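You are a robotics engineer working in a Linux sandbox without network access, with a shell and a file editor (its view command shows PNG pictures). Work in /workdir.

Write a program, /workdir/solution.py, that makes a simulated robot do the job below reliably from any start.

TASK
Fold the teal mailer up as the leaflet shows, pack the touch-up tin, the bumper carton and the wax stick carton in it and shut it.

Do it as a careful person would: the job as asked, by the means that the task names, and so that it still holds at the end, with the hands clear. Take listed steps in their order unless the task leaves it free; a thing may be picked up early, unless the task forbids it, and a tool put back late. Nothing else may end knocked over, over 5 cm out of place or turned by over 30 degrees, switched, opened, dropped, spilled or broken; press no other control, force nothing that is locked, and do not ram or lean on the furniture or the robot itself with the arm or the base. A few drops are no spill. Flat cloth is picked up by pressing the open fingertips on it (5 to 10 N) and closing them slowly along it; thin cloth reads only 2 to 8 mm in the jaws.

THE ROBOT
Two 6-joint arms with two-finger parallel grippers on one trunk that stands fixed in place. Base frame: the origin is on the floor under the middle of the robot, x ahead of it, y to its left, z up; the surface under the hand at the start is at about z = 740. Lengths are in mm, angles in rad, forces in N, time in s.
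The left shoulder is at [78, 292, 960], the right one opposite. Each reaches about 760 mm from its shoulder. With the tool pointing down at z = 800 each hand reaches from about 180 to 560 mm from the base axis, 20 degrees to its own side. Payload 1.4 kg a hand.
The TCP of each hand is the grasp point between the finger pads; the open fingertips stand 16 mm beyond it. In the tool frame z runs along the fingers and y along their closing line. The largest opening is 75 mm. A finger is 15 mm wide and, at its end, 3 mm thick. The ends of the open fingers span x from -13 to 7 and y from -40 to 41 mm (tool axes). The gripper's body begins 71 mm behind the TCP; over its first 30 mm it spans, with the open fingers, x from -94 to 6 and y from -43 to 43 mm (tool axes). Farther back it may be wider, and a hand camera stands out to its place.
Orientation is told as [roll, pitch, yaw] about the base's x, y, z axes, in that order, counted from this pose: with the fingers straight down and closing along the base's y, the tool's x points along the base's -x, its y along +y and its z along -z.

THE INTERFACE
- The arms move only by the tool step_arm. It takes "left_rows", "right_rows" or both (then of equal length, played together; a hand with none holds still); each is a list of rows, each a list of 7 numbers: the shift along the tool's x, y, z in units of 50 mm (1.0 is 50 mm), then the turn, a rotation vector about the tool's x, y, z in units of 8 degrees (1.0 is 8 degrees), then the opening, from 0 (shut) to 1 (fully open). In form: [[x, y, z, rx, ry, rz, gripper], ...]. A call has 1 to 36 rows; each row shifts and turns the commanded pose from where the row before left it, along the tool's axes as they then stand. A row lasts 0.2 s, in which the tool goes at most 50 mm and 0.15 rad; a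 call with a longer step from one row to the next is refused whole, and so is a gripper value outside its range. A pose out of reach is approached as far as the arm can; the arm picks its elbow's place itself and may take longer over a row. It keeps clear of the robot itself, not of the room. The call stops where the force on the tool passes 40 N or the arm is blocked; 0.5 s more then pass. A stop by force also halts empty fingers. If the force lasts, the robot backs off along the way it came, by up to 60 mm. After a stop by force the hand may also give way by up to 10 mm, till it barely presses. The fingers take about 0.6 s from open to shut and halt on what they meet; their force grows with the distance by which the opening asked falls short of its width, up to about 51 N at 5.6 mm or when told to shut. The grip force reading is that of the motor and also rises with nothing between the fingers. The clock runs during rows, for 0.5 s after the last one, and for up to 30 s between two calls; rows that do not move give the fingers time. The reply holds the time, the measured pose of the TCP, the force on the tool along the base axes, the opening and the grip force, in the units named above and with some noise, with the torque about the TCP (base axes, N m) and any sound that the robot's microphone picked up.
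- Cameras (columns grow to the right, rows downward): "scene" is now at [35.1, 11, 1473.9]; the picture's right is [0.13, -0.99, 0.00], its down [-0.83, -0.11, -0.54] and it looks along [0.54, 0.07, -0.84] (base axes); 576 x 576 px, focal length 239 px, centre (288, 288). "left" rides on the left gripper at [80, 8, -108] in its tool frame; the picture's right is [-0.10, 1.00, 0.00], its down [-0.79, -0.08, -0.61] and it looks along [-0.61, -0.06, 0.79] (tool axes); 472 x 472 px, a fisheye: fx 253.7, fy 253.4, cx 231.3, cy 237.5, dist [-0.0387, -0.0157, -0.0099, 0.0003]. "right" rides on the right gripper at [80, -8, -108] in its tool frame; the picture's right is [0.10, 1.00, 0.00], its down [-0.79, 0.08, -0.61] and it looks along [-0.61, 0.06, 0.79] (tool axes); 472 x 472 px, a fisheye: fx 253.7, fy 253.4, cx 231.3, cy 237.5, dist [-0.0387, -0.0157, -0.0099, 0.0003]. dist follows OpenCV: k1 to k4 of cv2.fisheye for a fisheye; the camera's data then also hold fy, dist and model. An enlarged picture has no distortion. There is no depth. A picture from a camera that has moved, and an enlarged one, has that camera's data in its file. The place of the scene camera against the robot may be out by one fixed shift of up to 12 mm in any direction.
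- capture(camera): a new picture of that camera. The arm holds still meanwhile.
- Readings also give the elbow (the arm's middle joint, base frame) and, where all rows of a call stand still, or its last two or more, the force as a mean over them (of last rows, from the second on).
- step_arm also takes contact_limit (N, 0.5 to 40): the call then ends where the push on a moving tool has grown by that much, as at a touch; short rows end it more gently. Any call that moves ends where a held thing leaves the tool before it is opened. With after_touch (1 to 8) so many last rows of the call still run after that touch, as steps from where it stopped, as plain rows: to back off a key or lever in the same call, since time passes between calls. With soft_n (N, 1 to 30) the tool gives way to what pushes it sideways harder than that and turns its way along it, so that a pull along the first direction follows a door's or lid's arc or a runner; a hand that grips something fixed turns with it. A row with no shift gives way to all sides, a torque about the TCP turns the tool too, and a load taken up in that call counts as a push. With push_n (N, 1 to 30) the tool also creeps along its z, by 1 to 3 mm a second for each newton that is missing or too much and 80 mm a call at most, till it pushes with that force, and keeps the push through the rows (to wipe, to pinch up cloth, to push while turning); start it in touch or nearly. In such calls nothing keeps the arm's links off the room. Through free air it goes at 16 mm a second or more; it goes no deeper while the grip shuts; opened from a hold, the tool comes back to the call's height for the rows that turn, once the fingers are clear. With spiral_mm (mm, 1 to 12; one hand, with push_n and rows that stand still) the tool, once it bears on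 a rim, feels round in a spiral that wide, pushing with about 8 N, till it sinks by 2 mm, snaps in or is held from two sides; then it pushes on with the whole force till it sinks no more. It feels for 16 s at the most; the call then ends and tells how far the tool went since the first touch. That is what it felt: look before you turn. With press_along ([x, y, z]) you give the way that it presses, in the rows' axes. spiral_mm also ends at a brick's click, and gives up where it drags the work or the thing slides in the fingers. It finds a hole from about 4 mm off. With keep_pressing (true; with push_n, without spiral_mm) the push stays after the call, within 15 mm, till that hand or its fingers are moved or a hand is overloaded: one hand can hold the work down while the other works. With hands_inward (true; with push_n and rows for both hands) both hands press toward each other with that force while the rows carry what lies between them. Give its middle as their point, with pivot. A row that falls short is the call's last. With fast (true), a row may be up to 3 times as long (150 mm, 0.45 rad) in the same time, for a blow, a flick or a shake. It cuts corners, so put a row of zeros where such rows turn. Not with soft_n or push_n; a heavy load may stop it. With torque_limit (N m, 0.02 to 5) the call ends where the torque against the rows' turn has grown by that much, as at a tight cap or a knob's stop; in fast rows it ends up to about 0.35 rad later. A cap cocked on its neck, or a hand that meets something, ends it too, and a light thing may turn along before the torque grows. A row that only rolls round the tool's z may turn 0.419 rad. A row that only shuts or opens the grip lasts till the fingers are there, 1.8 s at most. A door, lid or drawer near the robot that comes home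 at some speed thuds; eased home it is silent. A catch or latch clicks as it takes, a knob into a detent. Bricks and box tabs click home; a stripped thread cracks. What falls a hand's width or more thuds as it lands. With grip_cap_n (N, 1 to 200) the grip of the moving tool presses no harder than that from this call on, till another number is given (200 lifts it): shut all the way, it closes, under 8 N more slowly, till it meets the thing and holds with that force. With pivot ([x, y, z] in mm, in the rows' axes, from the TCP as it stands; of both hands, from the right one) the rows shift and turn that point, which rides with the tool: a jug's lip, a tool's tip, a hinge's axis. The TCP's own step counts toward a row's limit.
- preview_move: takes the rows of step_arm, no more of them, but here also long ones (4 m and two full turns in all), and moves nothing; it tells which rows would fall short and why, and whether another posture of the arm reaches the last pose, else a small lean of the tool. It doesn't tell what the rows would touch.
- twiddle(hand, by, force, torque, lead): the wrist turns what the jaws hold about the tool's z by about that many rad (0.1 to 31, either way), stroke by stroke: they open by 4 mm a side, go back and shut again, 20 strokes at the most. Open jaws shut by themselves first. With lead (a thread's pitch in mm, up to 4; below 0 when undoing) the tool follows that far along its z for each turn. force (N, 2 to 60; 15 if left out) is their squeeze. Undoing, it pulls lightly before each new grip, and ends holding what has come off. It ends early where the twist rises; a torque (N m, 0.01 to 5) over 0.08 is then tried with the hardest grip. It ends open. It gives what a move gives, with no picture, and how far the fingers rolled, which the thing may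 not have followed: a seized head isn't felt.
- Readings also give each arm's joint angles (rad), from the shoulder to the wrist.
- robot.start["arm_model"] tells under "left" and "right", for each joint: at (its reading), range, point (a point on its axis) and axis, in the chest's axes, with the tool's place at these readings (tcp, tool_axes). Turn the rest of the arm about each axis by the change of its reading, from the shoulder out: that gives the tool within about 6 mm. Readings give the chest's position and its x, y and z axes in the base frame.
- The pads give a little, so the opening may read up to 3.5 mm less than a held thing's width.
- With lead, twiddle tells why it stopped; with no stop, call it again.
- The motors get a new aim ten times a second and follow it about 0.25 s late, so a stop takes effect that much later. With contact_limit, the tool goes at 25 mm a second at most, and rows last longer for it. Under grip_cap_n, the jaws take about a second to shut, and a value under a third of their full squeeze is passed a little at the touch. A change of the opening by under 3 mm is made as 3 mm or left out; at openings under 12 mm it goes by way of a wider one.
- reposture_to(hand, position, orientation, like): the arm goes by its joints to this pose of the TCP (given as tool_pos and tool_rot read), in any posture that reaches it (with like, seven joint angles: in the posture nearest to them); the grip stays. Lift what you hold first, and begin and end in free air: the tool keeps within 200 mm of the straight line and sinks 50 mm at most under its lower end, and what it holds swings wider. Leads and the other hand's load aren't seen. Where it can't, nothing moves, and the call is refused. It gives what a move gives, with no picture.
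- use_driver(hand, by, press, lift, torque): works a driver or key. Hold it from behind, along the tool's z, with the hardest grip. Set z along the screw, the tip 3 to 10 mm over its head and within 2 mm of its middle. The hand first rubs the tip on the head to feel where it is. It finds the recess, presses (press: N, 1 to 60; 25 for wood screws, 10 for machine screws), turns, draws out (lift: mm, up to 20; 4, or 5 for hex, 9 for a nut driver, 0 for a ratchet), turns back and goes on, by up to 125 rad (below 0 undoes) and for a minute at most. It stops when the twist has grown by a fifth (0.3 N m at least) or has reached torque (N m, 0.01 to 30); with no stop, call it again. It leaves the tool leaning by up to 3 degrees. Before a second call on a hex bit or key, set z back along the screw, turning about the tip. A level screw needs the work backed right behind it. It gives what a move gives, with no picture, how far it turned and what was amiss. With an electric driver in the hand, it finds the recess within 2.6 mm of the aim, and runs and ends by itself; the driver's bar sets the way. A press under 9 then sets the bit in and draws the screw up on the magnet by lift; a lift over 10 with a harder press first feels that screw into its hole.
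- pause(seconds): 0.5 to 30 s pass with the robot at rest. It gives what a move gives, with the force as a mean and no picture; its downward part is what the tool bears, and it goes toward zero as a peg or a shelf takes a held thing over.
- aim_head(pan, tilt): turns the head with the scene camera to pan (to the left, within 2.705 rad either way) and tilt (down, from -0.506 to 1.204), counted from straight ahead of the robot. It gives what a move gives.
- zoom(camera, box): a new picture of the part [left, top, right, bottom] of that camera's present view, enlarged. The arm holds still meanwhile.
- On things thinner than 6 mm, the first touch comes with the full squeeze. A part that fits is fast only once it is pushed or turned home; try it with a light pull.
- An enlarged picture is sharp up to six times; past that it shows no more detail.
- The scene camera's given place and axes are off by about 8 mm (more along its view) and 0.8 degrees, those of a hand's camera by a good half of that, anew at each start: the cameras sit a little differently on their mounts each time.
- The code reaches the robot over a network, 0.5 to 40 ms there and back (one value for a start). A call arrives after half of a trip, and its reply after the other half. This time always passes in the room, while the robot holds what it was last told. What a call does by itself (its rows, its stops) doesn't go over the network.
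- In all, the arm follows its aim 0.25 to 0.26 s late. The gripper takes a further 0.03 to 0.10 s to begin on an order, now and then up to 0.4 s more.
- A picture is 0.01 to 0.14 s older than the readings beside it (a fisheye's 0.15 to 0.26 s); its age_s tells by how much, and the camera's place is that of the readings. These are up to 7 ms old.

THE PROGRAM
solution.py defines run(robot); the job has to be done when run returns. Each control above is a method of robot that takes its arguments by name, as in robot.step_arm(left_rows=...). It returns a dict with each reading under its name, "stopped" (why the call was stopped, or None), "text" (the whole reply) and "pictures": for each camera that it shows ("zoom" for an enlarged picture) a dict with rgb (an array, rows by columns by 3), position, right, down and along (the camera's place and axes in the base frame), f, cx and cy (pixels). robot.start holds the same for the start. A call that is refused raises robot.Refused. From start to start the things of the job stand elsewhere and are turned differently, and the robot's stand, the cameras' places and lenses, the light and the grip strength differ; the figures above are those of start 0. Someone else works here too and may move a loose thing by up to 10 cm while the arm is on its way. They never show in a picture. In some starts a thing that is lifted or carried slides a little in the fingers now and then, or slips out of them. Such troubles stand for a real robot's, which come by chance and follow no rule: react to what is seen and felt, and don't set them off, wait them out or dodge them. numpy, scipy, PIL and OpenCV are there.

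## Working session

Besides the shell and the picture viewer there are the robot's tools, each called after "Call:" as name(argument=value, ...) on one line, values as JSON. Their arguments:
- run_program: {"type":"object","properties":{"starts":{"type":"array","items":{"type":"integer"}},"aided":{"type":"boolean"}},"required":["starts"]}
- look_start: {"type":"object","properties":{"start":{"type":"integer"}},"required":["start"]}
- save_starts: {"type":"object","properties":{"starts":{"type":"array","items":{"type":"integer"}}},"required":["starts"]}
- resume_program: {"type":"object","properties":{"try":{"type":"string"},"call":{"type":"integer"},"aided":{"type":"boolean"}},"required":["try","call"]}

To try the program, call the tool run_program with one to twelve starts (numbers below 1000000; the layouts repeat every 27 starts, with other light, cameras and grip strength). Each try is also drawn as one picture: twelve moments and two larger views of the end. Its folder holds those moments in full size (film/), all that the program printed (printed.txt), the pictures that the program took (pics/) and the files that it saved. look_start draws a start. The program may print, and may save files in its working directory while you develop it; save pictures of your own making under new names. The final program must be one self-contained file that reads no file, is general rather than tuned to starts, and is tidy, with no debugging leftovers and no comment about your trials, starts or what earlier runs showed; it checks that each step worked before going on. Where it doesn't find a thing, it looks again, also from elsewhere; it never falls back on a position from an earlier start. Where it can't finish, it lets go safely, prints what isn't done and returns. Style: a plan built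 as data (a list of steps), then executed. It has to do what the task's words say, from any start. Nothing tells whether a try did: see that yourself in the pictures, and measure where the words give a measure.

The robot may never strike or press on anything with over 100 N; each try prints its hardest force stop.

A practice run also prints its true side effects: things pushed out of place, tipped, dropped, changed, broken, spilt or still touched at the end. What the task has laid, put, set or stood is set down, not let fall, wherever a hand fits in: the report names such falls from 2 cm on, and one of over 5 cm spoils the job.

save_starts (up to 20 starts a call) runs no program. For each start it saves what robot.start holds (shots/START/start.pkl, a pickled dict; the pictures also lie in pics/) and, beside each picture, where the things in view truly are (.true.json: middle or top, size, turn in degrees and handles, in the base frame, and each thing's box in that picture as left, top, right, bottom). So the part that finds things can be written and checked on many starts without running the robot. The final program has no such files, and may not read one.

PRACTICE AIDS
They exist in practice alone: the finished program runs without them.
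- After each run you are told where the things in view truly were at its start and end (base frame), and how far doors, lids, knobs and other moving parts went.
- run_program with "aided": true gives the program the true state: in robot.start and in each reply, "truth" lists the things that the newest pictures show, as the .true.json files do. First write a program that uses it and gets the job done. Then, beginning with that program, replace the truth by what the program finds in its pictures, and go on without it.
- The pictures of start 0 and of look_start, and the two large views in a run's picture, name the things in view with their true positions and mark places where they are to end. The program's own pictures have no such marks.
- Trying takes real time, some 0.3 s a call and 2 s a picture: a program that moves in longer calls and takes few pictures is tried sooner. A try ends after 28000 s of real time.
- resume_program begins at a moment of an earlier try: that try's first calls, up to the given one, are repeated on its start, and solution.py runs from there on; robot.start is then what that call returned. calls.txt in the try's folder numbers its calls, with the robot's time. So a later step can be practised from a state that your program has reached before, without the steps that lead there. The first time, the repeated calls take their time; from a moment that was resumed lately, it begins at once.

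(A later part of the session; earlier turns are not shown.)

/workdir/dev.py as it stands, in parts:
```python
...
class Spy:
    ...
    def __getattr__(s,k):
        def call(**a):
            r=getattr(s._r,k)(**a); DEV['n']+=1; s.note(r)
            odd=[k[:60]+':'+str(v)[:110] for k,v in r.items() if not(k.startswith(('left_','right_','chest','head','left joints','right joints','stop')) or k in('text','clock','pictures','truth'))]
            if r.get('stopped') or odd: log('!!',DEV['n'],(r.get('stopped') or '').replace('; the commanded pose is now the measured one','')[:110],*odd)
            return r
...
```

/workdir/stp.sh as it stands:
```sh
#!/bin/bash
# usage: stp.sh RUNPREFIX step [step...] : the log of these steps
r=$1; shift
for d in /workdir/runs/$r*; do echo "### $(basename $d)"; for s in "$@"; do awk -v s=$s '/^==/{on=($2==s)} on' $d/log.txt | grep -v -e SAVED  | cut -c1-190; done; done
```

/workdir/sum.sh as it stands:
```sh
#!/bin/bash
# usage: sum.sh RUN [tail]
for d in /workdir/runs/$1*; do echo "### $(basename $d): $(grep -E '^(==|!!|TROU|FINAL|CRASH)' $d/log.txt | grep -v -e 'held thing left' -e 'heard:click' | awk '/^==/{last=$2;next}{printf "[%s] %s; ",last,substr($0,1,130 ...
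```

```bash
cd /workdir && ./sum.sh 095 12
```

```text
### 095_start1: [0] !! 2  taken:; [0] !! 3  1.52 times; it has an f, cx and cy of its own:; [0] !! 5  taken:; [0] !! 6  taken:; [0] !! 7  taken:; [0] !! 8  taken:; [1] !! 10  taken:; [1] !! 11  taken:; [1] !! 17  taken:; [1] !! 18  taken:; [1] !! 20  taken:; [1] !! 21  taken:; [1] !! 26  taken:; [1] !! 27  taken:; [1] !! 29  taken:; [1] !! 30  taken:; [1] !! 36  taken:; [1] !! 37  taken:; [1] !! 39  taken:; [1] !! 40  taken:; [1] !! 46  taken:; [1] !! 47  taken:; [1] !! 49  taken:; [1] !! 50  taken:; [1] !! 54  taken:; [1] !! 55  taken:; [1] !! 59  taken:; [1] !! 61  taken:; [1] !! 71  taken:; [1] !! 76  taken:; [1] !! 78  taken:; [1] !! 88  taken:; [1] !! 93  taken:; [1] !! 95  taken:; [1] TROUBLE 1 the wax stick carton is gone from its place; [1] !! 101  taken:; [1] !! 102  1.52 times; it has an f, cx and cy of its own:; [1] !! 104  taken:; [1] !! 105  taken:; [1] !! 106  taken:; [1] !! 107  taken:; [2] !! 110  taken:; [2] !! 112  taken:; [2] !! 117  taken:; [2] !! 127  taken:; [3] !! 133  taken:; [3] !! 135  taken:; [3] !! 139  taken:; [3] !! 147  taken:; [4] !! 152  taken:; [4] !! 153  taken:; [4] !! 158  taken:; [4] !! 159  taken:; [4] !! 161  taken:; [4] !! 162  taken:; [4] !! 167  taken:; [4] !! 168  taken:; [5] !! 171  taken:; [5] !! 173  taken:; [5] !! 177  taken:; [5] !! 187  taken:; [6] !! 190  taken:; [6] !! 192  taken:; [6] !! 196  taken:; [6] !! 210  taken:; [7] !! 212  taken:; [7] !! 215  taken:; [8] !! 220  taken:; [8] !! 222  taken:; [8] !! 226  taken:; [8] !! 237  taken:; [9] !! 242  taken:; [9] !! 244  taken:; [9] !! 250  taken:; [9] !! 257  taken:; [10] !! 259  taken:; [10] !! 266  taken:; [11] !! 271  taken:; [11] !! 273  taken:; [11] !! 279  taken:; [11] !! 286  taken:; [12] !! 288  taken:; [12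] !! 295  taken:; [13] !! 300  taken:; [13] !! 302  taken:; [13] !! 307  taken:; [13] !! 317  taken:; [14] !! 320  taken:; [14] !! 328  taken:; [15] !! 331  taken:; [15] !! 339  taken:; [17] !! 378  taken:; [17] !! 380  taken:; [17] !! 384  taken:; [17] !! 387  taken:; [18] !! 390  taken:; [18] !! 400  taken:; [20] !! 438  taken:; [20] !! 439  1.52 times; it has an f, cx and cy of its own:; [20] !! 441  taken:; [20] !! 442  taken:; [20] !! 443  taken:; [20] !! 444  taken:; [20] !! 445  taken:; [20] !! 446  4.80 times; it has an f, cx and cy of its own:; [21] !! 450  taken:; [21] !! 452  taken:; [21] !! 459  taken:; [21] !! 465  taken:; [21] !! 466  4.80 times; it has an f, cx and cy of its own:; [22] !! 470  taken:; [22] !! 472  taken:; [22] TROUBLE 22 the wax stick carton is gone from its place; [22] !! 478  taken:; [22] !! 479  1.52 times; it has an f, cx and cy of its own:; [22] !! 481  taken:; [22] !! 482  taken:; [22] !! 483  taken:; [22] !! 484  taken:; [22] !! 485  taken:; [22] !! 486  4.80 times; it has an f, cx and cy of its own:; [22] !! 490  taken:; [22] !! 492  taken:; [22] TROUBLE 22 the wax stick carton is gone from its place; [22] !! 498  taken:; [22] !! 499  1.52 times; it has an f, cx and cy of its own:; [22] !! 501  taken:; [22] !! 502  taken:; [22] !! 503  taken:; [22] !! 504  taken:; [22] !! 505  taken:; [22] !! 506  4.80 times; it has an f, cx and cy of its own:; [22] !! 510  taken:; [22] !! 512  taken:; [22] TROUBLE 22 the wax stick carton is gone from its place; [22] !! 518  taken:; [22] !! 519  1.52 times; it has an f, cx and cy of its own:; [22] !! 521  taken:; [22] !! 522  taken:; [22] !! 523  taken:; [22] !! 524  taken:; [22] !! 525  taken:; [22] !! 526  4.80 times; it has an f, cx and cy of its own:; [22] !! 530  taken:; [22] !! 532  taken:; [22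] TROUBLE 22 the wax stick carton is gone from its place; [22] FINAL UNDONE pack the wax stick carton lid~2 lt=80 lw=1 lid=1 rt=80 rw=2 tuck=-0; last: 22
[529] glance:2  | r [124,705,71] e[4,0,-4] g0
!! 530  taken:
[530] find wax (array([ 715.8, -113.3]), 85) [714, -113, 749]85
[531] glance:2  | r [117,710,40] e[2,1,-5] g0
!! 532  taken:
[532] find wax False [714, -113, 749]85
TROUBLE 22 the wax stick carton is gone from its place
[533] withdraw:8  | l [285,382,284] e[0,-3,1] g75
[534] withdraw:8  | r [143,625,104] e[2,1,0] g0
[535] let_go:14  | l [429,206,211] e[-1,-4,1] g75
[536] let_go:14  | r [433,211,209] e[3,1,-1] g0
FINAL UNDONE pack the wax stick carton lid~2 lt=80 lw=1 lid=1 rt=80 rw=2 tuck=-0
### 095_start7: [0] !! 2  taken:; [0] !! 3  1.52 times; it has an f, cx and cy of its own:; [0] !! 5  taken:; [0] !! 6  taken:; [0] !! 7  taken:; [0] !! 8  taken:; [1] !! 12  taken:; [1] !! 14  taken:; [1] !! 24  taken:; [1] !! 29  taken:; [1] !! 31  taken:; [1] !! 41  taken:; [1] !! 44  taken:; [1] !! 45  1.52 times; it has an f, cx and cy of its own:; [1] !! 47  taken:; [1] !! 48  taken:; [1] !! 49  taken:; [1] !! 50  taken:; [1] !! 52  taken:; [1] !! 53  taken:; [1] !! 59  taken:; [1] !! 60  taken:; [1] !! 62  taken:; [1] !! 63  taken:; [1] !! 67  taken:; [1] !! 68  taken:; [1] !! 70  taken:; [1] !! 71  taken:; [1] !! 78  taken:; [1] !! 79  taken:; [2] !! 82  taken:; [2] !! 84  taken:; [2] !! 89  taken:; [2] !! 99  taken:; [3] !! 105  taken:; [3] !! 107  taken:; [3] !! 111  taken:; [3] !! 119  taken:; [4] !! 124  taken:; [4] !! 125  taken:; [4] !! 131  taken:; [4] !! 132  taken:; [5] !! 135  taken:; [5] !! 137  taken:; [5] !! 141  taken:; [5] !! 151  taken:; [6] !! 154  taken:; [6] !! 156  taken:; [6] !! 160  taken:; [6] !! 175  taken:; [7] !! 177  taken:; [7] !! 180  taken:;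 [8] !! 185  taken:; [8] !! 187  taken:; [8] !! 191  taken:; [8] !! 202  taken:; [9] !! 207  taken:; [9] !! 209  taken:; [9] !! 215  taken:; [9] !! 222  taken:; [10] !! 224  taken:; [10] !! 231  taken:; [11] !! 236  taken:; [11] !! 238  taken:; [11] !! 244  taken:; [11] !! 251  taken:; [12] !! 253  taken:; [12] !! 260  taken:; [13] !! 265  taken:; [13] !! 267  taken:; [13] !! 272  taken:; [13] !! 282  taken:; [14] !! 285  taken:; [14] !! 293  taken:; [15] !! 296  taken:; [15] !! 304  taken:; [16] TROUBLE 16 it does not look right; [16] !! 364  taken:; [16] !! 365  1.52 times; it has an f, cx and cy of its own:; [16] !! 367  taken:; [16] !! 368  taken:; [16] !! 369  taken:; [16] !! 370  taken:; [13] !! 373  taken:; [13] !! 375  taken:; [13] !! 380  taken:; [13] !! 389  taken:; [16] TROUBLE 16 it does not look right; [16] !! 449  taken:; [16] !! 450  1.52 times; it has an f, cx and cy of its own:; [16] !! 452  taken:; [16] !! 453  taken:; [16] !! 454  taken:; [16] !! 455  taken:; [13] !! 458  taken:; [13] !! 460  taken:; [13] !! 465  taken:; [13] !! 477  taken:; [17] !! 526  taken:; [17] !! 528  taken:; [17] !! 532  taken:; [17] !! 535  taken:; [18] !! 538  taken:; [18] !! 548  taken:; [20] !! 584  taken:; [20] !! 585  1.52 times; it has an f, cx and cy of its own:; [20] !! 587  taken:; [20] !! 588  taken:; [20] !! 589  taken:; [20] !! 590  taken:; [20] !! 591  taken:; [20] !! 592  4.80 times; it has an f, cx and cy of its own:; [21] !! 596  taken:; [21] !! 598  taken:; [21] !! 605  taken:; [21] !! 611  taken:; [21] !! 612  4.80 times; it has an f, cx and cy of its own:; [22] !! 616  taken:; [22] !! 618  taken:; [22] !! 625  taken:; [22] !! 631  taken:; [22] !! 632  4.80 times; it has an f, cx and cy of its own:; [23] !! 636  taken:; [23] !! 638  taken:; [23] !! 645  taken:;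 [23] !! 651  taken:; [23] !! 652  4.80 times; it has an f, cx and cy of its own:; [24] !! 655  taken:; [24] !! 661  taken:; [24] !! 668  taken:; [25] !! 673  taken:; [25] !! 679  taken:; [25] !! 686  taken:; [27] !! 691  taken:; [27] !! 714  taken:; [27] TROUBLE 27 it does not look right; [27] !! 720  taken:; [27] !! 721  1.52 times; it has an f, cx and cy of its own:; [27] !! 723  taken:; [27] !! 724  taken:; [27] !! 725  taken:; [27] !! 726  taken:; [27] !! 727  taken:; [27] !! 728  4.80 times; it has an f, cx and cy of its own:; [27] !! 731  taken:; [27] !! 732  1.31 times; it has an f, cx and cy of its own:; [27] !! 735  taken:; [27] !! 736  1.31 times; it has an f, cx and cy of its own:; [27] !! 739  taken:; [27] !! 740  1.31 times; it has an f, cx and cy of its own:; [27] !! 743  taken:; [27] !! 744  left hand out of reach, approached as far as the arm can:row 13 (row 13: joint 3, 4 at its end (1 is at the shoulder); sho; [27] TROUBLE 27 a hand was held up; [27] !! 746  left hand out of reach, approached as far as the arm can:row 7 (row 7: the arm would meet the robot's body; short by 6.0 m; [27] !! 747  left hand out of reach, approached as far as the arm can:row 4 (row 4: the arm would meet the robot's body; short by 13.0 ; [27] !! 749  left hand out of reach, approached as far as the arm can:row 1 (row 1: the arm would meet the robot's body; short by 20.0 ; [27] !! 750  left hand out of reach, approached as far as the arm can:row 1 (row 1: the arm would meet the robot's body; short by 12.0 ; [27] !! 752  left hand out of reach, approached as far as the arm can:row 1 (row 1: the arm would meet the robot's body; short by 21.0 ; [27] !! 754  left hand out of reach, approached as far as the arm can:row 1 (row 1: the arm would meet the robot's body; short by 20.0 ;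 [27] !! 755  left hand out of reach, approached as far as the arm can:row 1 (row 1: the arm would meet the robot's body; short by 11.0 ; [27] !! 757  left hand out of reach, approached as far as the arm can:row 1 (row 1: the arm would meet the robot's body; short by 19.0 ; [27] FINAL UNDONE shut the lid lid~54 lt=78 lw=95 lid=54 rt=80 rw=96 tuck=50; last: 27
!! 752  left hand out of reach, approached as far as the arm can:row 1 (row 1: the arm would meet the robot's body; short by 21.0 mm and 0.07 rad)
[752] let_go:14  | l [215,256,138] e[0,0,0] g14
[753] let_go:14  | r [432,205,208] e[2,-5,-2] g74
!! 754  left hand out of reach, approached as far as the arm can:row 1 (row 1: the arm would meet the robot's body; short by 20.0 mm and 0.07 rad)
[754] survey:2  | l [215,256,138] e[0,0,0] g14 | r [432,206,208] e[0,0,0] g74
!! 755  left hand out of reach, approached as far as the arm can:row 1 (row 1: the arm would meet the robot's body; short by 11.0 mm and 0.07 rad)
[755] withdraw:8  | l [215,256,138] e[0,0,0] g14
[756] withdraw:8  | r [424,190,318] e[1,-1,3] g74
!! 757  left hand out of reach, approached as far as the arm can:row 1 (row 1: the arm would meet the robot's body; short by 19.0 mm and 0.087 rad)
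[757] let_go:14  | l [215,256,138] e[0,0,0] g14
[758] let_go:14  | r [429,207,207] e[-1,-3,-3] g74
FINAL UNDONE shut the lid lid~54 lt=78 lw=95 lid=54 rt=80 rw=96 tuck=50
```

```bash
cd /workdir && sed -i "s/if not(k.startswith(('left_','right_','chest','head','left joints','right joints','stop'))/if not('times;' in k or k.startswith(('taken','left_','right_','chest','head','left joints','right joints','stop'))/" dev.py && sed -i -e '/^!!.* taken:$/d' -e '/times; it has/d' runs/095*/log.txt && ./stp.sh 095_start7 13 14 15 16 | cut -c1-170 | head -150; ls -l --time-style=full-iso runs/095*/{0,26,20}.ck
```

```text
### 095_start7
== 13 lift the left side off the table
[261] change_hold:3  | l [228,-25,194] e[-2,5,4] g0
[262] release:1 m[392,-4]-92 | r [90,1,86] e[0,1,5] g31
[263] change_hold:6  | l [231,-30,194] e[1,0,4] g0
[264] take:1  | r [94,-25,104] e[2,-2,-1] g0
[265] see r take:2 231 0.87  [-2.4  2.6  0.8]
[266] take:3  | r [69,-23,22] e[2,-4,-2] g0
[267] see r take:4 133 0.82  [0.5 1.2 0. ]
[268] take:5  | r [64,-20,10] e[2,-2,1] g0
[269] take:9  | r [64,-20,3] e[4,-2,1] g0
[270] lift_edge:18  | l [257,-5,89] e[1,0,0] g75
[271] lift_edge:20  | l [261,-8,17] e[1,-3,-1] g75
[272] see l lift_edge:21 161 0.86  [-2.1 -1.3  1.4]
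[273] lift_edge:29  | l [256,-8,0] e[1,-3,0] g75
[274] lift_edge:31  | l [241,-8,0] e[-7,-3,1] g75
[275] lift_edge:32  | l [242,-8,1] e[-6,-3,1] g75
[276] lift_edge:35 li=11 lt=11 | l [237,-7,26] e[-7,-2,2] g75
[277] lift_edge:35 li=30 lt=15 | l [222,-7,43] e[-11,-2,0] g66
[278] lift_edge:35 li=53 | l [201,-7,57] e[-16,-2,-1] g57
[280] lift_edge:42 li=27 lt=3 | l [253,-5,41] e[1,0,1] g71
[281] lift_edge:20  | l [260,-5,44] e[0,0,2] g74
[282] see l lift_edge:21 208 0.88  [-0.3  1.5  0.9] li:31/27
[283] lift_edge:24  | l [269,-2,104] e[1,3,5] g74
== 13 lift the left side off the table
[371] change_hold:6  | l [236,-29,192] e[6,1,2] g75 | r [235,-30,188] e[5,0,-2] g75
[372] take:1  | r [94,-26,105] e[2,-4,-1] g0
[373] see r take:2 220 0.88  [ 1.1  0.3 -2. ] lfe:97/90 lt:87/76 li:75/104 lbe:102/90
[374] take:3  | r [72,-25,21] e[5,-6,-3] g0
[375] see r take:4 121 0.8  [ 0.7 -0.1 -0.9] lfe:97/90 lt:87/76 li:75/104 lbe:102/90
[376] take:5  | r [64,-20,9] e[3,-2,0] g0
[377] take:9  | r [65,-20,3] e[5,-2,1] g0
[378] lift_edge:18  | l [260,-4,91] e[4,1,2] g75
[379] lift_edge:20  | l [263,-8,24] e[4,-3,1] g75
[380] see l lift_edge:21 130 0.78  [-2.7 -1.6  0.8] lfe:97/90 lt:87/76 li:75/104 lbe:102/90
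[383] lift_edge:29  | l [256,-4,6] e[1,1,1] g75
[384] lift_edge:31  | l [216,-7,8] e[-31,-2,3] g75
[385] lift_edge:32  | l [216,-7,8] e[-31,-2,3] g75
[386] lift_edge:35 lw=6 | l [220,-19,23] e[-23,-14,-3] g75
[387] lift_edge:42 m[386,-8]-93 | l [265,-4,20] e[0,1,2] g75
[388] lift_edge:20 lw=1 | l [262,-7,92] e[2,-2,5] g75
[389] see l lift_edge:21 205 0.88  [2.  1.2 0.4] lfe:97/90 lt:87/76 li:4/104 lbe:102/90
[390] lift_edge:24 m[386,-8]-92 | l [269,-7,102] e[1,-2,3] g75
== 13 lift the left side off the table
[456] change_hold:6  | l [235,-30,191] e[5,0,1] g75 | r [235,-29,188] e[5,1,-2] g75
[457] take:1  | r [94,-26,105] e[2,-4,0] g0
[458] see r take:2 214 0.84  [ 1.4 -0.3 -2. ] lt:87/75 li:75/104 lbe:82/90
[459] take:3  | r [70,-20,24] e[2,-1,0] g0
[460] see r take:4 119 0.79  [ 1.1  0.5 -0.7] lt:87/75 li:75/104 lbe:82/90
[461] take:5  | r [65,-20,10] e[3,-2,1] g0
[462] take:9  | r [65,-20,3] e[5,-2,1] g0
[463] lift_edge:18  | l [258,-4,90] e[2,1,1] g75
[464] lift_edge:20  | l [263,-10,25] e[3,-5,2] g75
[465] see l lift_edge:21 127 0.68  [-3. -1. -0.] lt:87/75 li:75/104 lbe:80/90
[468] lift_edge:29  | l [256,-7,6] e[2,-2,1] g75
[469] lift_edge:31  | l [234,-5,6] e[-13,0,2] g75
[470] lift_edge:32  | l [233,-4,6] e[-14,1,2] g75
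[471] lift_edge:35  | l [223,-10,29] e[-20,-5,3] g75
[472] lift_edge:35  | l [213,-13,45] e[-20,-8,1] g65
[473] lift_edge:35  | l [202,-15,56] e[-15,-10,-2] g59
[475] lift_edge:42  | l [258,-6,44] e[2,-1,2] g71
[476] lift_edge:20  | l [262,-7,70] e[3,-2,2] g74
[477] see l lift_edge:21 187 0.76  [1.9 1.5 0.7] lt:87/75 li:22/104 lbe:80/90
[478] lift_edge:24  | l [269,-4,105] e[2,1,6] g74
== 14 stand the back wall upright
[284] straighten:9  | l [164,109,112] e[-4,0,2] g0
[285] see l straighten:10 232 0.86  [ 2.1 -1.5 -2.3] li:30/27
[286] straighten:12 back=80 | l [77,94,116] e[-1,-2,3] g0
[287] straighten:13 back=83 | l [79,80,115] e[1,-6,-2] g0
[288] straighten:13 back=86 | l [77,69,122] e[-1,-5,3] g0
[289] straighten:13 back=89 | l [79,64,122] e[1,0,2] g0
[290] straighten:13  | l [78,64,121] e[0,0,2] g0
[292] straighten:15  | l [173,92,120] e[5,0,5] g0
[293] see l straighten:16 247 0.86  [-0.1  1.8  0.7] li:30/27 lbe:82/85
[294] straighten:17  | l [219,93,119] e[6,0,3] g0
== 15 stand the front wall upright
[295] straighten:9  | l [139,-89,83] e[-1,-2,2] g0
[296] see l straighten:10 230 0.9  [ 0.4 -1.  -0.3] li:31/27
[297] straighten:12 front=92 | l [94,-75,48] e[4,-2,0] g0
[298] straighten:13  | l [94,-74,48] e[4,-2,-1] g0
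[299] straighten:13  | l [94,-73,49] e[4,-4,-1] g0
[300] straighten:13  | l [94,-73,49] e[4,-5,-1] g0
[301] straighten:13  | l [94,-73,49] e[4,-5,-1] g0
[303] straighten:15 m[393,-4]-92 | l [139,-86,82] e[-1,0,3] g0
[304] see l straighten:16 208 0.86  [-1.8 -1.3 -0.5] li:31/27
[305] straighten:17  | l [216,-85,132] e[2,1,3] g0
== 16 roll the left side wall and latch it
[306] turn_side:24  | l [275,-10,31] e[0,-2,1] g0
[307] turn_side:25 li=37 lo=5 lt=7 | l [191,-12,11] e[2,-4,0] g0
[308] turn_side:27 li=35 lo=10 | l [189,-8,24] e[0,0,3] g0
[309] turn_side:27 li=33 lo=23 | l [183,-8,42] e[0,0,4] g0
[310] turn_side:27 lo=37 | l [170,-9,60] e[0,-1,2] g0
[311] turn_side:27 lo=52 | l [153,-14,72] e[-1,-6,-1] g0
[312] turn_side:27 lbe=87 lo=63 | l [138,-8,83] e[1,0,1] g5
[313] turn_side:27 lbe=88 lo=75 | l [120,-9,88] e[1,-1,0] g16
[314] turn_side:27 lo=85 | l [103,-9,91] e[0,-1,2] g26
[315] turn_side:29 lbe=90 li=47 lo=90 lt=14 | l [90,-10,86] e[1,-2,-1] g34
[316] turn_side:29 li=53 lt=20 | l [86,-8,84] e[1,0,1] g35
[317] turn_side:29 lt=30 | l [84,-7,80] e[0,1,0] g35
[318] turn_side:29 li=55 lt=44 | l [82,-7,75] e[1,1,-1] g35
[319] turn_side:29 lt=49 | l [79,-7,73] e[-1,1,2] g31
[320] turn_side:29 li=57 lt=60 | l [79,-7,68] e[0,1,1] g28
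[321] turn_side:29 li=64 lt=66 | l [80,-8,64] e[0,0,2] g24
[322] turn_side:29 li=75 | l [79,-7,56] e[-1,1,0] g24
[323] turn_side:29 li=74 lo=89 lt=72 | l [73,-10,43] e[-1,-2,-3] g31
[324] turn_side:29 lfe=89 li=72 lo=88 lt=76 | l [67,-12,32] e[1,-4,-5] g38
[325] turn_side:29  | l [66,-11,30] e[0,-3,-4] g38
[326] turn_side:29 li=81 lo=89 | l [75,-8,26] e[1,0,-2] g32
[327] turn_side:29 li=92 lt=74 | l [83,-7,24] e[2,1,-1] g22
[328] roll_side:11 li=112 lo=90 lt=68 m[392,-4]-92 | l [101,-8,25] e[1,0,-5] g8
[329] roll_side:12 li=108 | l [99,-8,25] e[-1,0,-5] g14
[330] roll_side:13 li=110 lt=70 | l [101,-8,25] e[1,0,-5] g9
[331] roll_side:15  | l [101,-9,24] e[1,-1,-2] g9
[332] roll_side:15  | l [101,-9,23] e[1,-1,1] g9
[333] roll_side:15 li=109 lt=71 | l [101,-10,22] e[1,-2,3] g9
[334] roll_side:15 li=104 lt=76 m[393,-4]-92 | l [102,-10,20] e[2,-2,2] g9
[335] roll_side:18  | l [101,-8,24] e[1,0,4] g9
[336] roll_side:19  | l [103,-11,23] e[3,-3,3] g24
[337] roll_side:20  | l [99,-9,26] e[0,-1,2] g24
[338] roll_side:11 m[392,-4]-92 | l [101,-8,27] e[1,0,-3] g9
[339] roll_side:12 lt=75 | l [100,-8,27] e[0,0,-3] g14
[340] roll_side:13 li=105 | l [100,-8,27] e[0,0,-3] g9
[341] roll_side:15  | l [101,-9,26] e[1,-1,0] g9
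[342] roll_side:15  | l [101,-10,25] e[1,-2,3] g9
[343] roll_side:15  | l [101,-10,24] e[1,-2,5] g9
[344] roll_side:15  | l [103,-12,22] e[3,-4,4] g9
[345] roll_side:18  | l [101,-8,27] e[1,0,7] g9
[346] roll_side:19  | l [101,-8,27] e[1,0,7] g24
[347] roll_side:20  | l [99,-9,27] e[0,-1,3] g24
[348] roll_side:11  | l [101,-8,28] e[1,0,-2] g9
[349] roll_side:12 lt=74 | l [100,-8,27] e[0,0,-3] g14
[350] roll_side:13 li=106 | l [101,-8,27] e[1,0,-3] g9
[351] roll_side:15  | l [101,-9,26] e[1,-1,0] g9
[352] roll_side:15  | l [101,-9,25] e[1,-1,3] g9
[353] roll_side:15 li=104 lt=76 m[393,-4]-92 | l [102,-10,18] e[2,-2,-1] g9
[354] roll_side:15 li=103 lt=77 | l [102,-11,12] e[2,-3,-6] g9
[355] roll_side:18 m[392,-3]-92 | l [100,-9,15] e[0,-1,-5] g9
[356] roll_side:19 lt=76 | l [100,-10,14] e[0,-2,-6] g24
[357] roll_side:20  | l [97,-7,28] e[-2,1,4] g24
[358] roll_side:25  | l [102,-50,101] e[3,-2,1] g24
TROUBLE 16 it does not look right
RECOVER
[359] withdraw:8  | l [108,297,200] e[1,1,4] g24
[360] withdraw:8 back=88 front=91 m[385,-8]-92 | r [91,371,112] e[1,1,2] g0
[361] let_go:14  | l [433,210,212] e[3,0,2] g24
[362] let_go:14  | r [433,208,208] e[3,-2,-2] g0
[363] survey:2  | l [433,210,212] e[3,0,2] g24 | r [433,208,208] e[3,-2,-2] g0
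[366] locate_mailer:9  | l [203,330,182] e[0,2,2] g75 | r [198,328,179] e[0,0,-1] g75
rescan front:90>111/91 lfe:88>97/90 lbe:84>102/90 lo:90>99/90 lt:88>88/76 li:75>75/104 lw:0>3/0 rbe:90>81/91 ro:0>-3/0 rw:16>19/17
[368] see l locate_mailer:14 166 0.92  [6.7 4.9 0.1] lfe:97/90 lt:87/76 li:75/104 front:111/91 lbe:102/90 lid:2/-1 rbe:81/91
-rw-r--r-- 1 agent agent 11653 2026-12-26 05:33:35.634339133 +0000 runs/095_start1/0.ck
-rw-r--r-- 1 agent agent 11906 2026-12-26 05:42:34.848981110 +0000 runs/095_start1/20.ck
-rw-r--r-- 1 agent agent 11681 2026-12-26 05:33:35.656713769 +0000 runs/095_start7/0.ck
-rw-r--r-- 1 agent agent 11910 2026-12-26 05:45:29.851171571 +0000 runs/095_start7/20.ck
-rw-r--r-- 1 agent agent 11400 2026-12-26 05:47:13.889227772 +0000 runs/095_start7/26.ck
```

```bash
cd /workdir && grep -n "heard" runs/095*/log.txt; awk '/^\[478\]/{on=1} on' runs/095_start7/log.txt | head -52 | cut -c1-150; echo; ./stp.sh 095_start7 19 | tail -22 | cut -c1-150;  ./stp.sh 095_start1 16 | tail -18 | cut -c1-150
```

```text
runs/095_start1/log.txt:391:!! 369  heard:click, click
runs/095_start1/log.txt:457:!! 429  heard:click, click
runs/095_start7/log.txt:547:!! 517  heard:click, click
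runs/095_start7/log.txt:610:!! 574  heard:click, click
[478] lift_edge:24  | l [269,-4,105] e[2,1,6] g74
SAVED 13 478
== 16 roll the left side wall and latch it
[479] turn_side:24  | l [278,-11,29] e[3,-3,-1] g0
[480] turn_side:25  | l [191,-10,13] e[2,-2,1] g0
[481] turn_side:27  | l [189,-7,28] e[0,1,7] g0
[482] turn_side:27  | l [180,-12,42] e[-3,-4,4] g0
[483] turn_side:27  | l [169,-11,60] e[-2,-3,3] g0
[484] turn_side:27  | l [154,-12,72] e[0,-4,-1] g0
[485] turn_side:27  | l [138,-7,82] e[2,1,0] g6
[486] turn_side:27  | l [123,-9,87] e[3,-1,-1] g16
[487] turn_side:27  | l [104,-11,86] e[1,-3,-3] g26
[488] turn_side:29  | l [92,-14,76] e[2,-6,-11] g34
[489] turn_side:29 li=106 lt=74 | l [86,-2,85] e[0,6,2] g34
[490] turn_side:29  | l [84,-10,75] e[1,-2,-4] g34
[491] turn_side:29  | l [81,-9,72] e[0,-1,-3] g34
[492] turn_side:29  | l [81,-6,69] e[0,2,-2] g30
[493] turn_side:29 li=107 lt=72 | l [80,-7,66] e[0,1,0] g27
[494] turn_side:29  | l [79,-7,63] e[-1,1,1] g27
[495] turn_side:29 li=110 lt=69 | l [80,-7,56] e[0,1,0] g24
[496] turn_side:29 li=85 lt=58 | l [73,-4,49] e[0,4,3] g32
[497] turn_side:29  | l [65,-3,39] e[-1,5,3] g38
[498] turn_side:29 li=87 lt=60 | l [65,-4,35] e[0,4,2] g38
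[499] turn_side:29 li=94 lo=89 lt=63 | l [75,-11,25] e[2,-3,-3] g32
[500] turn_side:29 li=99 lt=66 | l [82,-10,24] e[1,-2,-1] g25
[501] roll_side:11 li=113 lo=90 lt=67 | l [102,-11,26] e[2,-3,-4] g8
[502] roll_side:12 li=110 | l [101,-11,25] e[1,-3,-5] g14
[503] roll_side:13 front=88 li=106 lt=74 | l [102,-11,25] e[2,-3,-5] g9
[504] roll_side:15 m[381,-11]-93 | l [102,-12,24] e[2,-4,-2] g9
[505] roll_side:15  | l [102,-12,23] e[2,-4,1] g9
[506] roll_side:15  | l [102,-13,22] e[2,-5,3] g9
[507] roll_side:15 li=102 lt=78 m[381,-12]-93 | l [103,-13,21] e[3,-5,3] g9
[508] roll_side:18 m[381,-11]-93 | l [102,-10,24] e[2,-2,4] g9
[509] roll_side:19  | l [102,-10,24] e[2,-2,4] g24
[510] roll_side:20  | l [99,-10,26] e[0,-2,2] g24
[511] roll_side:11  | l [102,-10,27] e[2,-2,-3] g9
[512] roll_side:12 lt=76 | l [101,-11,26] e[1,-3,-4] g14
[513] roll_side:13 li=104 | l [102,-11,26] e[2,-3,-4] g9
[514] roll_side:15  | l [102,-11,25] e[2,-3,-1] g9
[515] roll_side:15  | l [102,-12,24] e[2,-4,2] g9
[516] roll_side:15 li=102 lt=78 | l [102,-12,23] e[2,-4,4] g9
!! 517  heard:click, click
[517] roll_side:15 li=100 lt=80 | l [104,-14,21] e[4,-6,3] g9
[518] roll_side:18  | l [102,-10,26] e[2,-2,6] g9
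[519] roll_side:19 lt=79 | l [103,-11,25] e[3,-3,5] g24
[520] roll_side:20  | l [97,-8,29] e[-2,0,5] g24
[521] roll_side:25  | l [102,-47,104] e[3,1,4] g24
SAVED 16 521
== 17 push the right wing out of the way
[522] change_hold:3 lid=-0 | l [235,-22,192] e[5,8,2] g24
[523] release:1  | r [92,-22,109] e[0,1,4] g0
[524] change_hold:6  | l [234,-30,194] e[4,0,4] g24

[559] turn_side:29 ri=39 ro=90 rt=21 | r [91,-10,85] e[2,-2,-2] g35
[560] turn_side:29 ri=40 rt=28 | r [84,-7,86] e[-1,1,3] g35
[561] turn_side:29 rt=38 | r [82,-7,82] e[-1,1,2] g35
[562] turn_side:29 rt=51 | r [81,-6,77] e[0,2,1] g35
[563] turn_side:29 ri=41 rt=66 | r [80,-7,73] e[-1,1,2] g28
[564] turn_side:29 ri=38 rt=82 | r [79,-7,66] e[0,1,0] g28
[565] turn_side:29 rbe=90 rfe=90 ri=36 ro=89 rt=97 | r [81,-8,59] e[0,0,-3] g27
[566] turn_side:29 ri=46 | r [79,-8,53] e[-1,0,-3] g24
[567] turn_side:29 ri=51 rt=98 | r [74,-9,44] e[1,-1,-3] g28
[568] turn_side:29 ri=47 | r [65,-9,34] e[-1,-1,-3] g38
[569] turn_side:29  | r [64,-9,32] e[-1,-1,-2] g38
[570] turn_side:29 ri=55 ro=90 rt=99 | r [73,-7,27] e[0,1,-1] g32
[571] turn_side:29 ri=64 rt=97 | r [80,-7,26] e[-1,1,2] g25
[572] roll_side:11 ri=109 rt=71 | r [100,-7,29] e[0,1,-1] g9
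[573] roll_side:12 ri=100 rt=79 | r [101,-8,29] e[1,0,-1] g14
!! 574  heard:click, click
[574] roll_side:13 rt=80 | r [100,-9,30] e[0,-1,0] g9
[575] roll_side:15  | r [100,-9,29] e[0,-1,3] g9
[576] roll_side:18 front=89 | r [99,-9,29] e[-1,-1,9] g9
[577] roll_side:19 ri=99 | r [102,-13,16] e[2,-5,-4] g24
[578] roll_side:20  | r [94,-8,27] e[-5,0,3] g24
[579] roll_side:25 back=89 | r [100,-49,103] e[1,-1,3] g24
[357] turn_side:29 li=52 lt=89 | l [79,-8,54] e[-1,0,-3] g26
[358] turn_side:29 lfe=90 li=49 lo=89 lt=97 | l [74,-13,41] e[1,-5,-6] g32
[359] turn_side:29  | l [67,-14,33] e[1,-6,-4] g38
[360] turn_side:29  | l [67,-12,32] e[2,-4,-2] g38
[361] turn_side:29 lfe=91 li=55 lo=90 lt=99 | l [75,-6,30] e[2,2,1] g31
!! 362 stopped in row 1 (left hand): the held thing left the tool
[363] turn_side:29 lfe=90 li=75 lo=89 lt=88 m[403,0]-91 | l [82,-4,26] e[1,4,2] g24
[364] roll_side:11 li=112 lt=68 | l [100,-4,28] e[0,4,-2] g8
[365] roll_side:12 li=107 lt=69 | l [100,-6,29] e[0,2,-1] g14
[366] roll_side:13 li=111 | l [101,-6,29] e[1,2,-1] g9
[367] roll_side:15 li=110 | l [100,-7,27] e[0,1,1] g9
[368] roll_side:15 li=101 lt=80 | l [100,-8,25] e[0,0,3] g9
!! 369  heard:click, click
[369] roll_side:15  | l [100,-9,24] e[0,-1,5] g9
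[370] roll_side:18  | l [101,-6,27] e[1,2,7] g9
[371] roll_side:19 li=99 | l [101,-6,27] e[1,2,7] g24
[372] roll_side:20 back=88 | l [98,-5,29] e[-1,3,5] g24
[373] roll_side:25  | l [98,-47,102] e[-1,1,2] g24
```

```bash
cd /workdir && ./stp.sh 095_start7 24 25 26 27 | head -90 | cut -c1-170
```

```text
### 095_start7
== 24 fold the left wing in
[653] change_hold:6  | l [233,-29,193] e[3,1,3] g63 | r [233,-29,189] e[3,1,-1] g54
[654] take:1  | r [152,-70,170] e[2,0,0] g51
[655] see r take:2 322 0.88  [-0.1 -0.6  1.3]
[657] take:3  | r [50,60,190] e[0,-1,-1] g14
[658] take:4 bum[385,-24,753]178 tou[385,41,754]95 wax[376,-76,753]179 | r [50,61,191] e[0,0,-1] g2
[659] take:7  | r [51,61,190] e[1,0,-2] g2
[660] fold_flap:12  | l [184,78,161] e[-1,-1,2] g0
[661] see l fold_flap:13 221 0.8  [0.  1.5 0.7]
[662] fold_flap:15  | l [139,75,130] e[1,-2,0] g0
[663] fold_flap:18 bum[384,-24,753]178 lw=54 tou[384,41,754]95 wax[375,-76,752]180 | l [122,27,133] e[-1,-5,1] g0
[664] fold_flap:18 lw=96 wax[375,-76,753]180 | l [92,18,136] e[-3,-3,3] g0
[665] fold_flap:18 lw=166 | l [51,43,137] e[0,3,5] g0
[667] fold_flap:21 bum[385,-24,753]178 lw=96 tou[384,42,754]95 tuck=1 wax[375,-76,753]179 | l [137,-30,173] e[2,-2,2] g0
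[668] see l fold_flap:23 369 0.79  [-2.6 -0.1 -0.1]
== 25 fold the right wing in
[669] change_hold:3 bum[385,-24,753]178t1 m[382,-11]-92t1 tou[384,42,754]95t1 wax[375,-75,753]179t1 | l [229,-23,191] e[-1,7,1] g0
[670] release:1 bum[385,-24,753]178 m[382,-11]-92 tou[384,42,754]95 wax[376,-76,752]180 | r [122,70,279] e[1,0,3] g40
[671] change_hold:6  | l [231,-30,192] e[1,0,2] g0
[672] take:1  | l [151,-72,171] e[1,-2,1] g50
[673] see l take:2 342 0.88  [ 1.6 -0.4  0. ] ro:85/90
[675] take:3  | l [51,63,193] e[1,1,2] g14
[676] take:4 wax[376,-76,753]180 | l [51,62,193] e[1,0,2] g2
[677] take:7  | l [52,62,192] e[2,0,0] g2
[678] fold_flap:12 wax[376,-75,753]180 | r [182,78,158] e[-2,-4,-1] g0
[679] see r fold_flap:13 198 0.76  [-0.1  2.5  1.2]
[680] fold_flap:15  | r [137,79,131] e[-1,-2,1] g0
[681] fold_flap:18 bum[381,-22,753]176 m[379,-9]-94 rw=47 tou[383,43,754]94 wax[371,-73,753]178 | r [125,28,131] e[0,-5,-1] g0
[682] fold_flap:18 bum[383,-23,753]177 m[380,-9]-93 rw=99 tou[384,43,754]94 wax[373,-74,753]178 | r [90,20,134] e[-4,-2,1] g0
[683] fold_flap:18 bum[384,-23,753]177 m[381,-10]-93 rw=168 tou[384,43,754]95 wax[374,-74,753]179 | r [51,44,135] e[0,4,3] g0
[685] fold_flap:21 m[381,-9]-93 rw=96 | r [136,-28,172] e[1,0,1] g0
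[686] see r fold_flap:23 349 0.8  [-1.  -0.5 -1.1]
== 26 bend the tuck flap
[687] bend_tuck:3 bum[383,-22,754]177t1 lid=8 m[380,-9]-93t1 tou[384,43,755]94t1 tuck=18 wax[373,-74,754]178t1 | l [52,39,191] e[2,-11,0] g2
[688] bend_tuck:3 bum[384,-23,756]177t4 lid=5 m[381,-9]-93t4 tou[385,43,757]94t4 tuck=56 wax[374,-74,756]178t4 | l [52,43,186] e[2,0,0] g2
[689] bend_tuck:3 bum[384,-23,755]177t2 lid=4 m[381,-10]-93t2 tou[385,42,756]95t2 tuck=76 wax[374,-75,755]179t2 | l [52,39,183] e[2,-3,0] g2
== 27 shut the lid
[690] shut_lid:18 bum[384,-23,754]177t1 lid=3 m[381,-10]-93t1 tou[385,42,755]95t1 wax[374,-75,754]179t1 | r [-1,20,232] e[-1,-1,-3] g75
[691] see r shut_lid:20 207 0.62  [ 1.7  0.7 -0.2]
[692] shut_lid:22 wax[375,-75,753]179t1 | r [4,10,194] e[4,-1,4] g44
[693] shut_lid:23 bum[384,-23,753]177 m[382,-10]-93 tou[385,42,754]95 wax[374,-75,752]179 | l [52,41,182] e[2,-1,0] g16
[694] shut_lid:25  | l [231,-30,190] e[1,0,0] g16
[695] shut_lid:29 back=91 lid=10 tuck=82 | r [3,-10,180] e[3,-4,4] g44
[696] shut_lid:29 lid=15 tuck=89 | r [2,-17,169] e[2,-3,7] g47
[697] shut_lid:29 lid=22 tuck=100 | r [2,-25,152] e[2,-6,3] g47
[698] shut_lid:29 lid=28 tuck=104 wax[374,-74,752]179 | r [1,-29,144] e[1,-4,8] g45
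[699] shut_lid:29 bum[387,-21,753]177 lid=39 m[385,-8]-93 tou[388,44,754]94 tuck=105 wax[377,-73,752]178 | r [-2,-37,127] e[-2,-3,11] g45
[700] shut_lid:29 bum[393,-18,753]176 lid=56 m[391,-4]-94 tou[395,48,754]94 tuck=102 wax[383,-70,752]178 | r [-6,-43,104] e[-6,-2,5] g41
!! 701 stopped in row 4 (right hand): the held thing left the tool
[702] shut_lid:29 bum[395,-18,753]176 front=91 m[393,-4]-94 tou[396,49,754]94 tuck=105 wax[384,-70,752]178 | r [-8,-40,102] e[-8,4,11] g39
[703] shut_lid:29 bum[397,-15,753]176 m[395,-1]-94 tou[399,51,754]94 wax[386,-68,752]178 | r [-11,-38,101] e[-11,8,17] g39
[704] shut_lid:30 bum[389,-23,753]177 lid=78 m[388,-9]-93 tou[389,45,754]94 tuck=60 wax[378,-77,752]179 | r [3,-22,89] e[3,-12,-13] g71
[705] shut_lid:32 lid=86 m[387,-9]-93 tou[389,44,754]94 tuck=58 | r [4,-24,79] e[4,-11,-13] g71
[706] shut_lid:32 lid=87 tuck=46 | r [3,-25,76] e[3,-10,-5] g70
[707] shut_lid:32 tuck=43 | r [3,-25,76] e[3,-9,2] g70
[708] shut_lid:32 tou[389,45,754]94 tuck=40 | r [3,-25,75] e[3,-8,4] g70
[710] shut_lid:34 bum[389,-22,753]177 lid=54 m[388,-8]-93 tou[390,45,754]94 tuck=50 wax[378,-76,752]179 | r [0,-14,135] e[0,1,2] g70
[711] shut_lid:36  | r [231,-30,189] e[1,0,-1] g70
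[713] shut_lid:38  | r [169,-63,109] e[-1,-3,-1] g70
[714] see r shut_lid:39 270 0.76  [ 2.8 -1.7  0.3] tuck:89/50
TROUBLE 27 it does not look right
RECOVER
[715] withdraw:8  | l [280,366,290] e[0,-3,4] g16
[716] withdraw:8  | r [250,305,189] e[1,1,2] g70
[717] let_go:14  | l [435,212,210] e[5,2,0] g16
[718] let_go:14  | r [431,209,210] e[1,-1,0] g70
[719] survey:2  | l [435,211,209] e[5,1,-1] g16 | r [431,209,210] e[1,-1,0] g70
[722] locate_mailer:9  | l [197,322,177] e[2,-1,-3] g75 | r [202,322,179] e[-2,0,-1] g74
rescan lid:55>61/54 tuck:89>89/50
[724] see l locate_mailer:14 197 0.9  [ 1.1 -0.3  0.3] tuck:89/50
[724] see r locate_mailer:14 182 0.88  [-0.3 -0.4 -0. ] tuck:89/50
[725] see l locate_mailer:17 191 0.86  [-0.6 -0.4  0.3] tuck:89/50
[726] see r locate_mailer:17 183 0.88  [-0.3 -0.2  0. ] tuck:89/50
[728] inbox tin False
[728] inbox wax False
[728] inbox bum False
[728] find wax False [378, -76, 752]179
[728] find tin False [390, 45, 754]94
[728] find bum False [389, -22, 753]177
[729] survey:2  | l [331,299,335] e[1,-1,5] g75 | r [331,301,334] e[1,1,4] g74
[732] find wax False [378, -76, 752]179
[732] find tin False [390, 45, 754]94
[732] find bum False [389, -22, 753]177
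[733] survey:2  | l [435,211,211] e[5,1,1] g75 | r [430,206,207] e[0,-4,-3] g74
[736] find wax False [378, -76, 752]179
[736] find tin False [390, 45, 754]94
[736] find bum False [389, -22, 753]177
[737] survey:2  | l [331,297,335] e[1,-3,5] g75 | r [331,299,332] e[1,-1,2] g74
recovered tuck:89/50
```

```bash
cd /workdir && for r in 093_start0 094_start6 094_start7; do echo "# $r"; grep -n "" runs/$r/log.txt | tail -24 | head -16 | cut -c1-150 | sed -E 's/(bum|tou|wax)\[[^ ]* ?//g'; done; for r in runs/09[0-4]*; do echo $r $(grep -oE " (lt|rt)=[0-9]+|heard[^ ]*" $r/log.txt | tr '\n' ' ' | sed -E 's/ +/ /g' | cut -c1-330); done
```

```text
# 093_start0
350:[471] 75 m[410, 2, 743]-90 tilt1 lid=4 tuck=75 | l [ 52.6  37.7 179.9] e[ 2.6 -3.  -2.3] g2
351:SAVED tuck 471
352:== shut
353:UNREACH right 7 [ 30.5  51.3  29.   85.   61.3 -58.1]
354:[473] see r corner 266 0.91 [ 3.6  3.1 -0.9] tuck:73/76
355:[474] on m[410, 2, 742]-90 lid=3 | r [  1.9   8.8 193.8] e[1.9 0.5 4.1] g44
356:[476] alone m[410, 2, 741]-90 lid=5 tuck=74 | r [  0.2   5.5 192.6] e[ 0.2 -2.8  2.9] g44
357:[477] (12, 84, 44, 0) m[410, 2, 741]-90 back=91 lid=11 tuck=84 | r [  0.1  -9.9 177.4] e[ 0.1 -2.4  2.2] g47
358:[478] (18, 94, 43, 0) m[410, 2, 741]-90 lid=16 tuck=94 | r [ -0.1 -17.9 163.9] e[-0.1 -2.6  3.1] g47
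359:[479] (24, 102, 42, 0) m[410, 2, 741]-90 lid=23 tuck=101 | r [ -0.1 -25.1 150.7] e[-0.1 -4.5  2.7] g47
360:[480] (32, 108, 40, 2) m[410, 2, 741]-90 lid=27 tuck=106 | r [ -0.7 -28.1 143.2] e[-0.7 -1.8  8.4] g45
361:[481] (45, 112, 38, 10) m[410, 2, 741]-90 lid=39 tuck=110 | r [ -1.2 -37.  123.7] e[-1.2 -1.7  8.9] g45
362:[482] (57, 112, 35, 20) m[416, 7, 741]-90 lid=52 tuck=114 | r [ -6.2 -39.3 103.3] e[-6.2  2.6  5.9] g42
363:!! 483 stopped in row 4 (right hand): the held thing left the tool
364:[484] (63, 110, 32, 26) m[417, 7, 741]-90 lid=59 tuck=115 | r [ -7.3 -39.   93.3] e[-7.3  5.9  3.2] g40
365:[485] (68, 108, 31, 30) m[417, 7, 741]-90 lid=62 | r [ -7.3 -40.4  88.2] e[-7.3  6.9  6.1] g39
# 094_start6
381:[507] 75 m[403, -5, 743]-95 tilt2 lid=4 tuck=74 | l [ 51.7  41.4 180.3] e[ 1.7 -1.  -2. ] g2
382:SAVED tuck 507
383:== shut
384:[509] see r corner 218 0.71 [ 3.1 -0.4 -0.7]
385:[510] on m[403, -5, 742]-95 lid=4 | r [  3.8  10.3 192.4] e[3.8 1.2 2.5] g44
386:[512] alone m[403, -5, 741]-95 lid=5 | r [  2.5   5.4 189.9] e[ 2.5 -3.8  0. ] g44
387:[513] (12, 84, 44, 0) m[403, -5, 741]-95 lid=11 tuck=84 | r [  2.4 -10.  176.7] e[ 2.4 -3.6  1.1] g44
388:[514] (18, 94, 43, 0) m[403, -5, 741]-95 lid=16 tuck=95 | r [  2.5 -16.4 163.1] e[ 2.5 -2.2  1.8] g47
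389:[515] (24, 102, 42, 0) m[403, -5, 741]-95 lid=23 tuck=102 | r [  2.4 -24.7 149.6] e[ 2.4 -5.2  1.1] g47
390:[516] (32, 108, 40, 2) m[403, -5, 741]-95 lid=27 tuck=107 | r [  1.4 -27.8 140.9] e[ 1.4 -2.4  5.6] g46
391:[517] (45, 112, 38, 10) m[403, -5, 741]-95 lid=39 tuck=112 | r [  1.1 -37.4 121.6] e[ 1.1 -2.9  6.2] g45
392:!! 518 stopped in row 2 (right hand): the held thing left the tool
393:[519] (57, 112, 35, 20) m[411, 1, 741]-95 lid=52 tuck=114 | r [ -5.6 -38.6 103.5] e[-5.6  2.6  5.4] g42
394:!! 520 stopped in row 4 (right hand): the held thing left the tool
395:[521] (63, 110, 32, 26) m[417, 1, 741]-95 lid=61 tuck=106 | r [ -6.7 -39.6  95.1] e[-6.7  4.7  4.4] g39
396:[522] (68, 108, 31, 30) m[417, 1, 741]-95 lid=63 | r [ -6.8 -40.8  89.6] e[-6.8  6.   6.7] g40
# 094_start7
361:[485] 75 m[399, -9, 742]-92 tilt1 lid=4 tuck=74 | l [ 52.   39.5 180. ] e[ 2.  -2.1 -2.3] g2
362:SAVED tuck 485
363:== shut
364:[487] see r corner 223 0.84 [-0.7  4.9  0.3] tuck:78/74 lt:82/79 li:98/100
365:[488] on m[399, -9, 742]-92 | r [  0.5  10.4 193.4] e[0.5 3.1 7.5] g45
366:[491] alone m[399, -9, 741]-92 lid=6 | r [ -2.3   5.9 191.3] e[-2.3 -1.4  5.4] g45
367:[492] (12, 84, 44, 0) m[399, -9, 741]-92 lid=11 tuck=83 | r [ -2.3  -8.5 177.7] e[-2.3 -2.3  2. ] g45
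368:[493] (18, 94, 43, 0) m[399, -9, 741]-92 lid=17 tuck=95 | r [ -2.6 -15.9 163.5] e[-2.6 -1.9  2.2] g45
369:[494] (24, 102, 42, 0) m[399, -9, 741]-92 lid=20 tuck=101 | r [ -2.4 -18.9 155. ] e[-2.4  0.6  6.4] g45
370:[495] (32, 108, 40, 2) m[399, -9, 741]-92 lid=27 tuck=106 | r [ -3.  -25.2 143. ] e[-3.   0.   7.7] g45
371:!! 496 stopped in row 4 (right hand): the held thing left the tool
372:[497] (45, 112, 38, 10) m[399, -9, 741]-92 lid=38 tuck=109 | r [ -3.6 -35.3 124.9] e[-3.6 -0.9  9.4] g45
373:[498] (57, 112, 35, 20) m[403, -6, 741]-93 lid=52 tuck=112 | r [ -7.  -39.4 105. ] e[-7.   1.7  6.8] g41
374:!! 499 stopped in row 4 (right hand): the held thing left the tool
375:[500] (63, 110, 32, 26) m[405, -5, 741]-93 lid=59 tuck=114 | r [ -7.7 -39.4  95.3] e[-7.7  4.9  4.5] g39
376:[501] (68, 108, 31, 30) m[405, -5, 741]-93 lid=62 | r [ -7.5 -41.1  89. ] e[-7.5  5.6  6.1] g39
runs/090_start11
runs/091_start11
runs/092_start11
runs/093_start0 lt=1 lt=9 lt=15 lt=2 lt=9 lt=7 lt=21 lt=53 lt=99 lt=80 heard:click, rt=8 rt=15 rt=3 rt=8 rt=16 rt=54 rt=98 rt=88 heard:click, rt=80 lt=81 rt=80
runs/093_start1 lt=2 lt=10 lt=16 lt=4 lt=11 lt=9 lt=22 lt=59 lt=98 lt=97 lt=88 heard:click, lt=80 rt=8 rt=15 rt=8 rt=4 rt=23 rt=64 rt=99 heard:click, rt=82
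runs/093_start2 lt=10 lt=16 lt=3 lt=10 lt=8 lt=18 lt=52 lt=46 lt=39 lt=36
runs/093_start3 lt=9 lt=15 lt=14 lt=2
runs/093_start4
runs/093_start5
runs/094_start2 lt=2 lt=9 lt=15 lt=13 lt=8 lt=4 lt=17 lt=53 lt=98 lt=90 heard:click, lt=80
runs/094_start3 lt=2 lt=10 lt=15 lt=3 lt=9 lt=7 lt=16 lt=53 lt=95 lt=97 lt=90 heard:click, lt=80 rt=7 rt=15 rt=10 rt=12 rt=0
runs/094_start4 lt=1 lt=10 lt=15 lt=2 lt=7 lt=15 lt=48 lt=70 lt=79 lt=88 heard:click, lt=79 rt=8 rt=15 rt=9 rt=4 rt=24 rt=63 rt=100 rt=91 heard:click, rt=82
runs/094_start5
runs/094_start6 lt=2 lt=9 lt=15 lt=12 lt=8 lt=4 lt=17 lt=59 lt=98 lt=89 heard:click, lt=81 rt=8 rt=15 rt=2 rt=10 rt=8 rt=22 rt=57 rt=99 rt=93 heard:click, rt=80 lt=81 rt=80
runs/094_start7 lt=2 lt=10 lt=15 lt=3 lt=8 lt=14 lt=40 lt=67 lt=72 lt=74 heard:click, lt=79 rt=9 rt=15 rt=13 rt=10 rt=4 rt=24 rt=59 rt=98 rt=96 heard:click, rt=80 lt=79 rt=80
```

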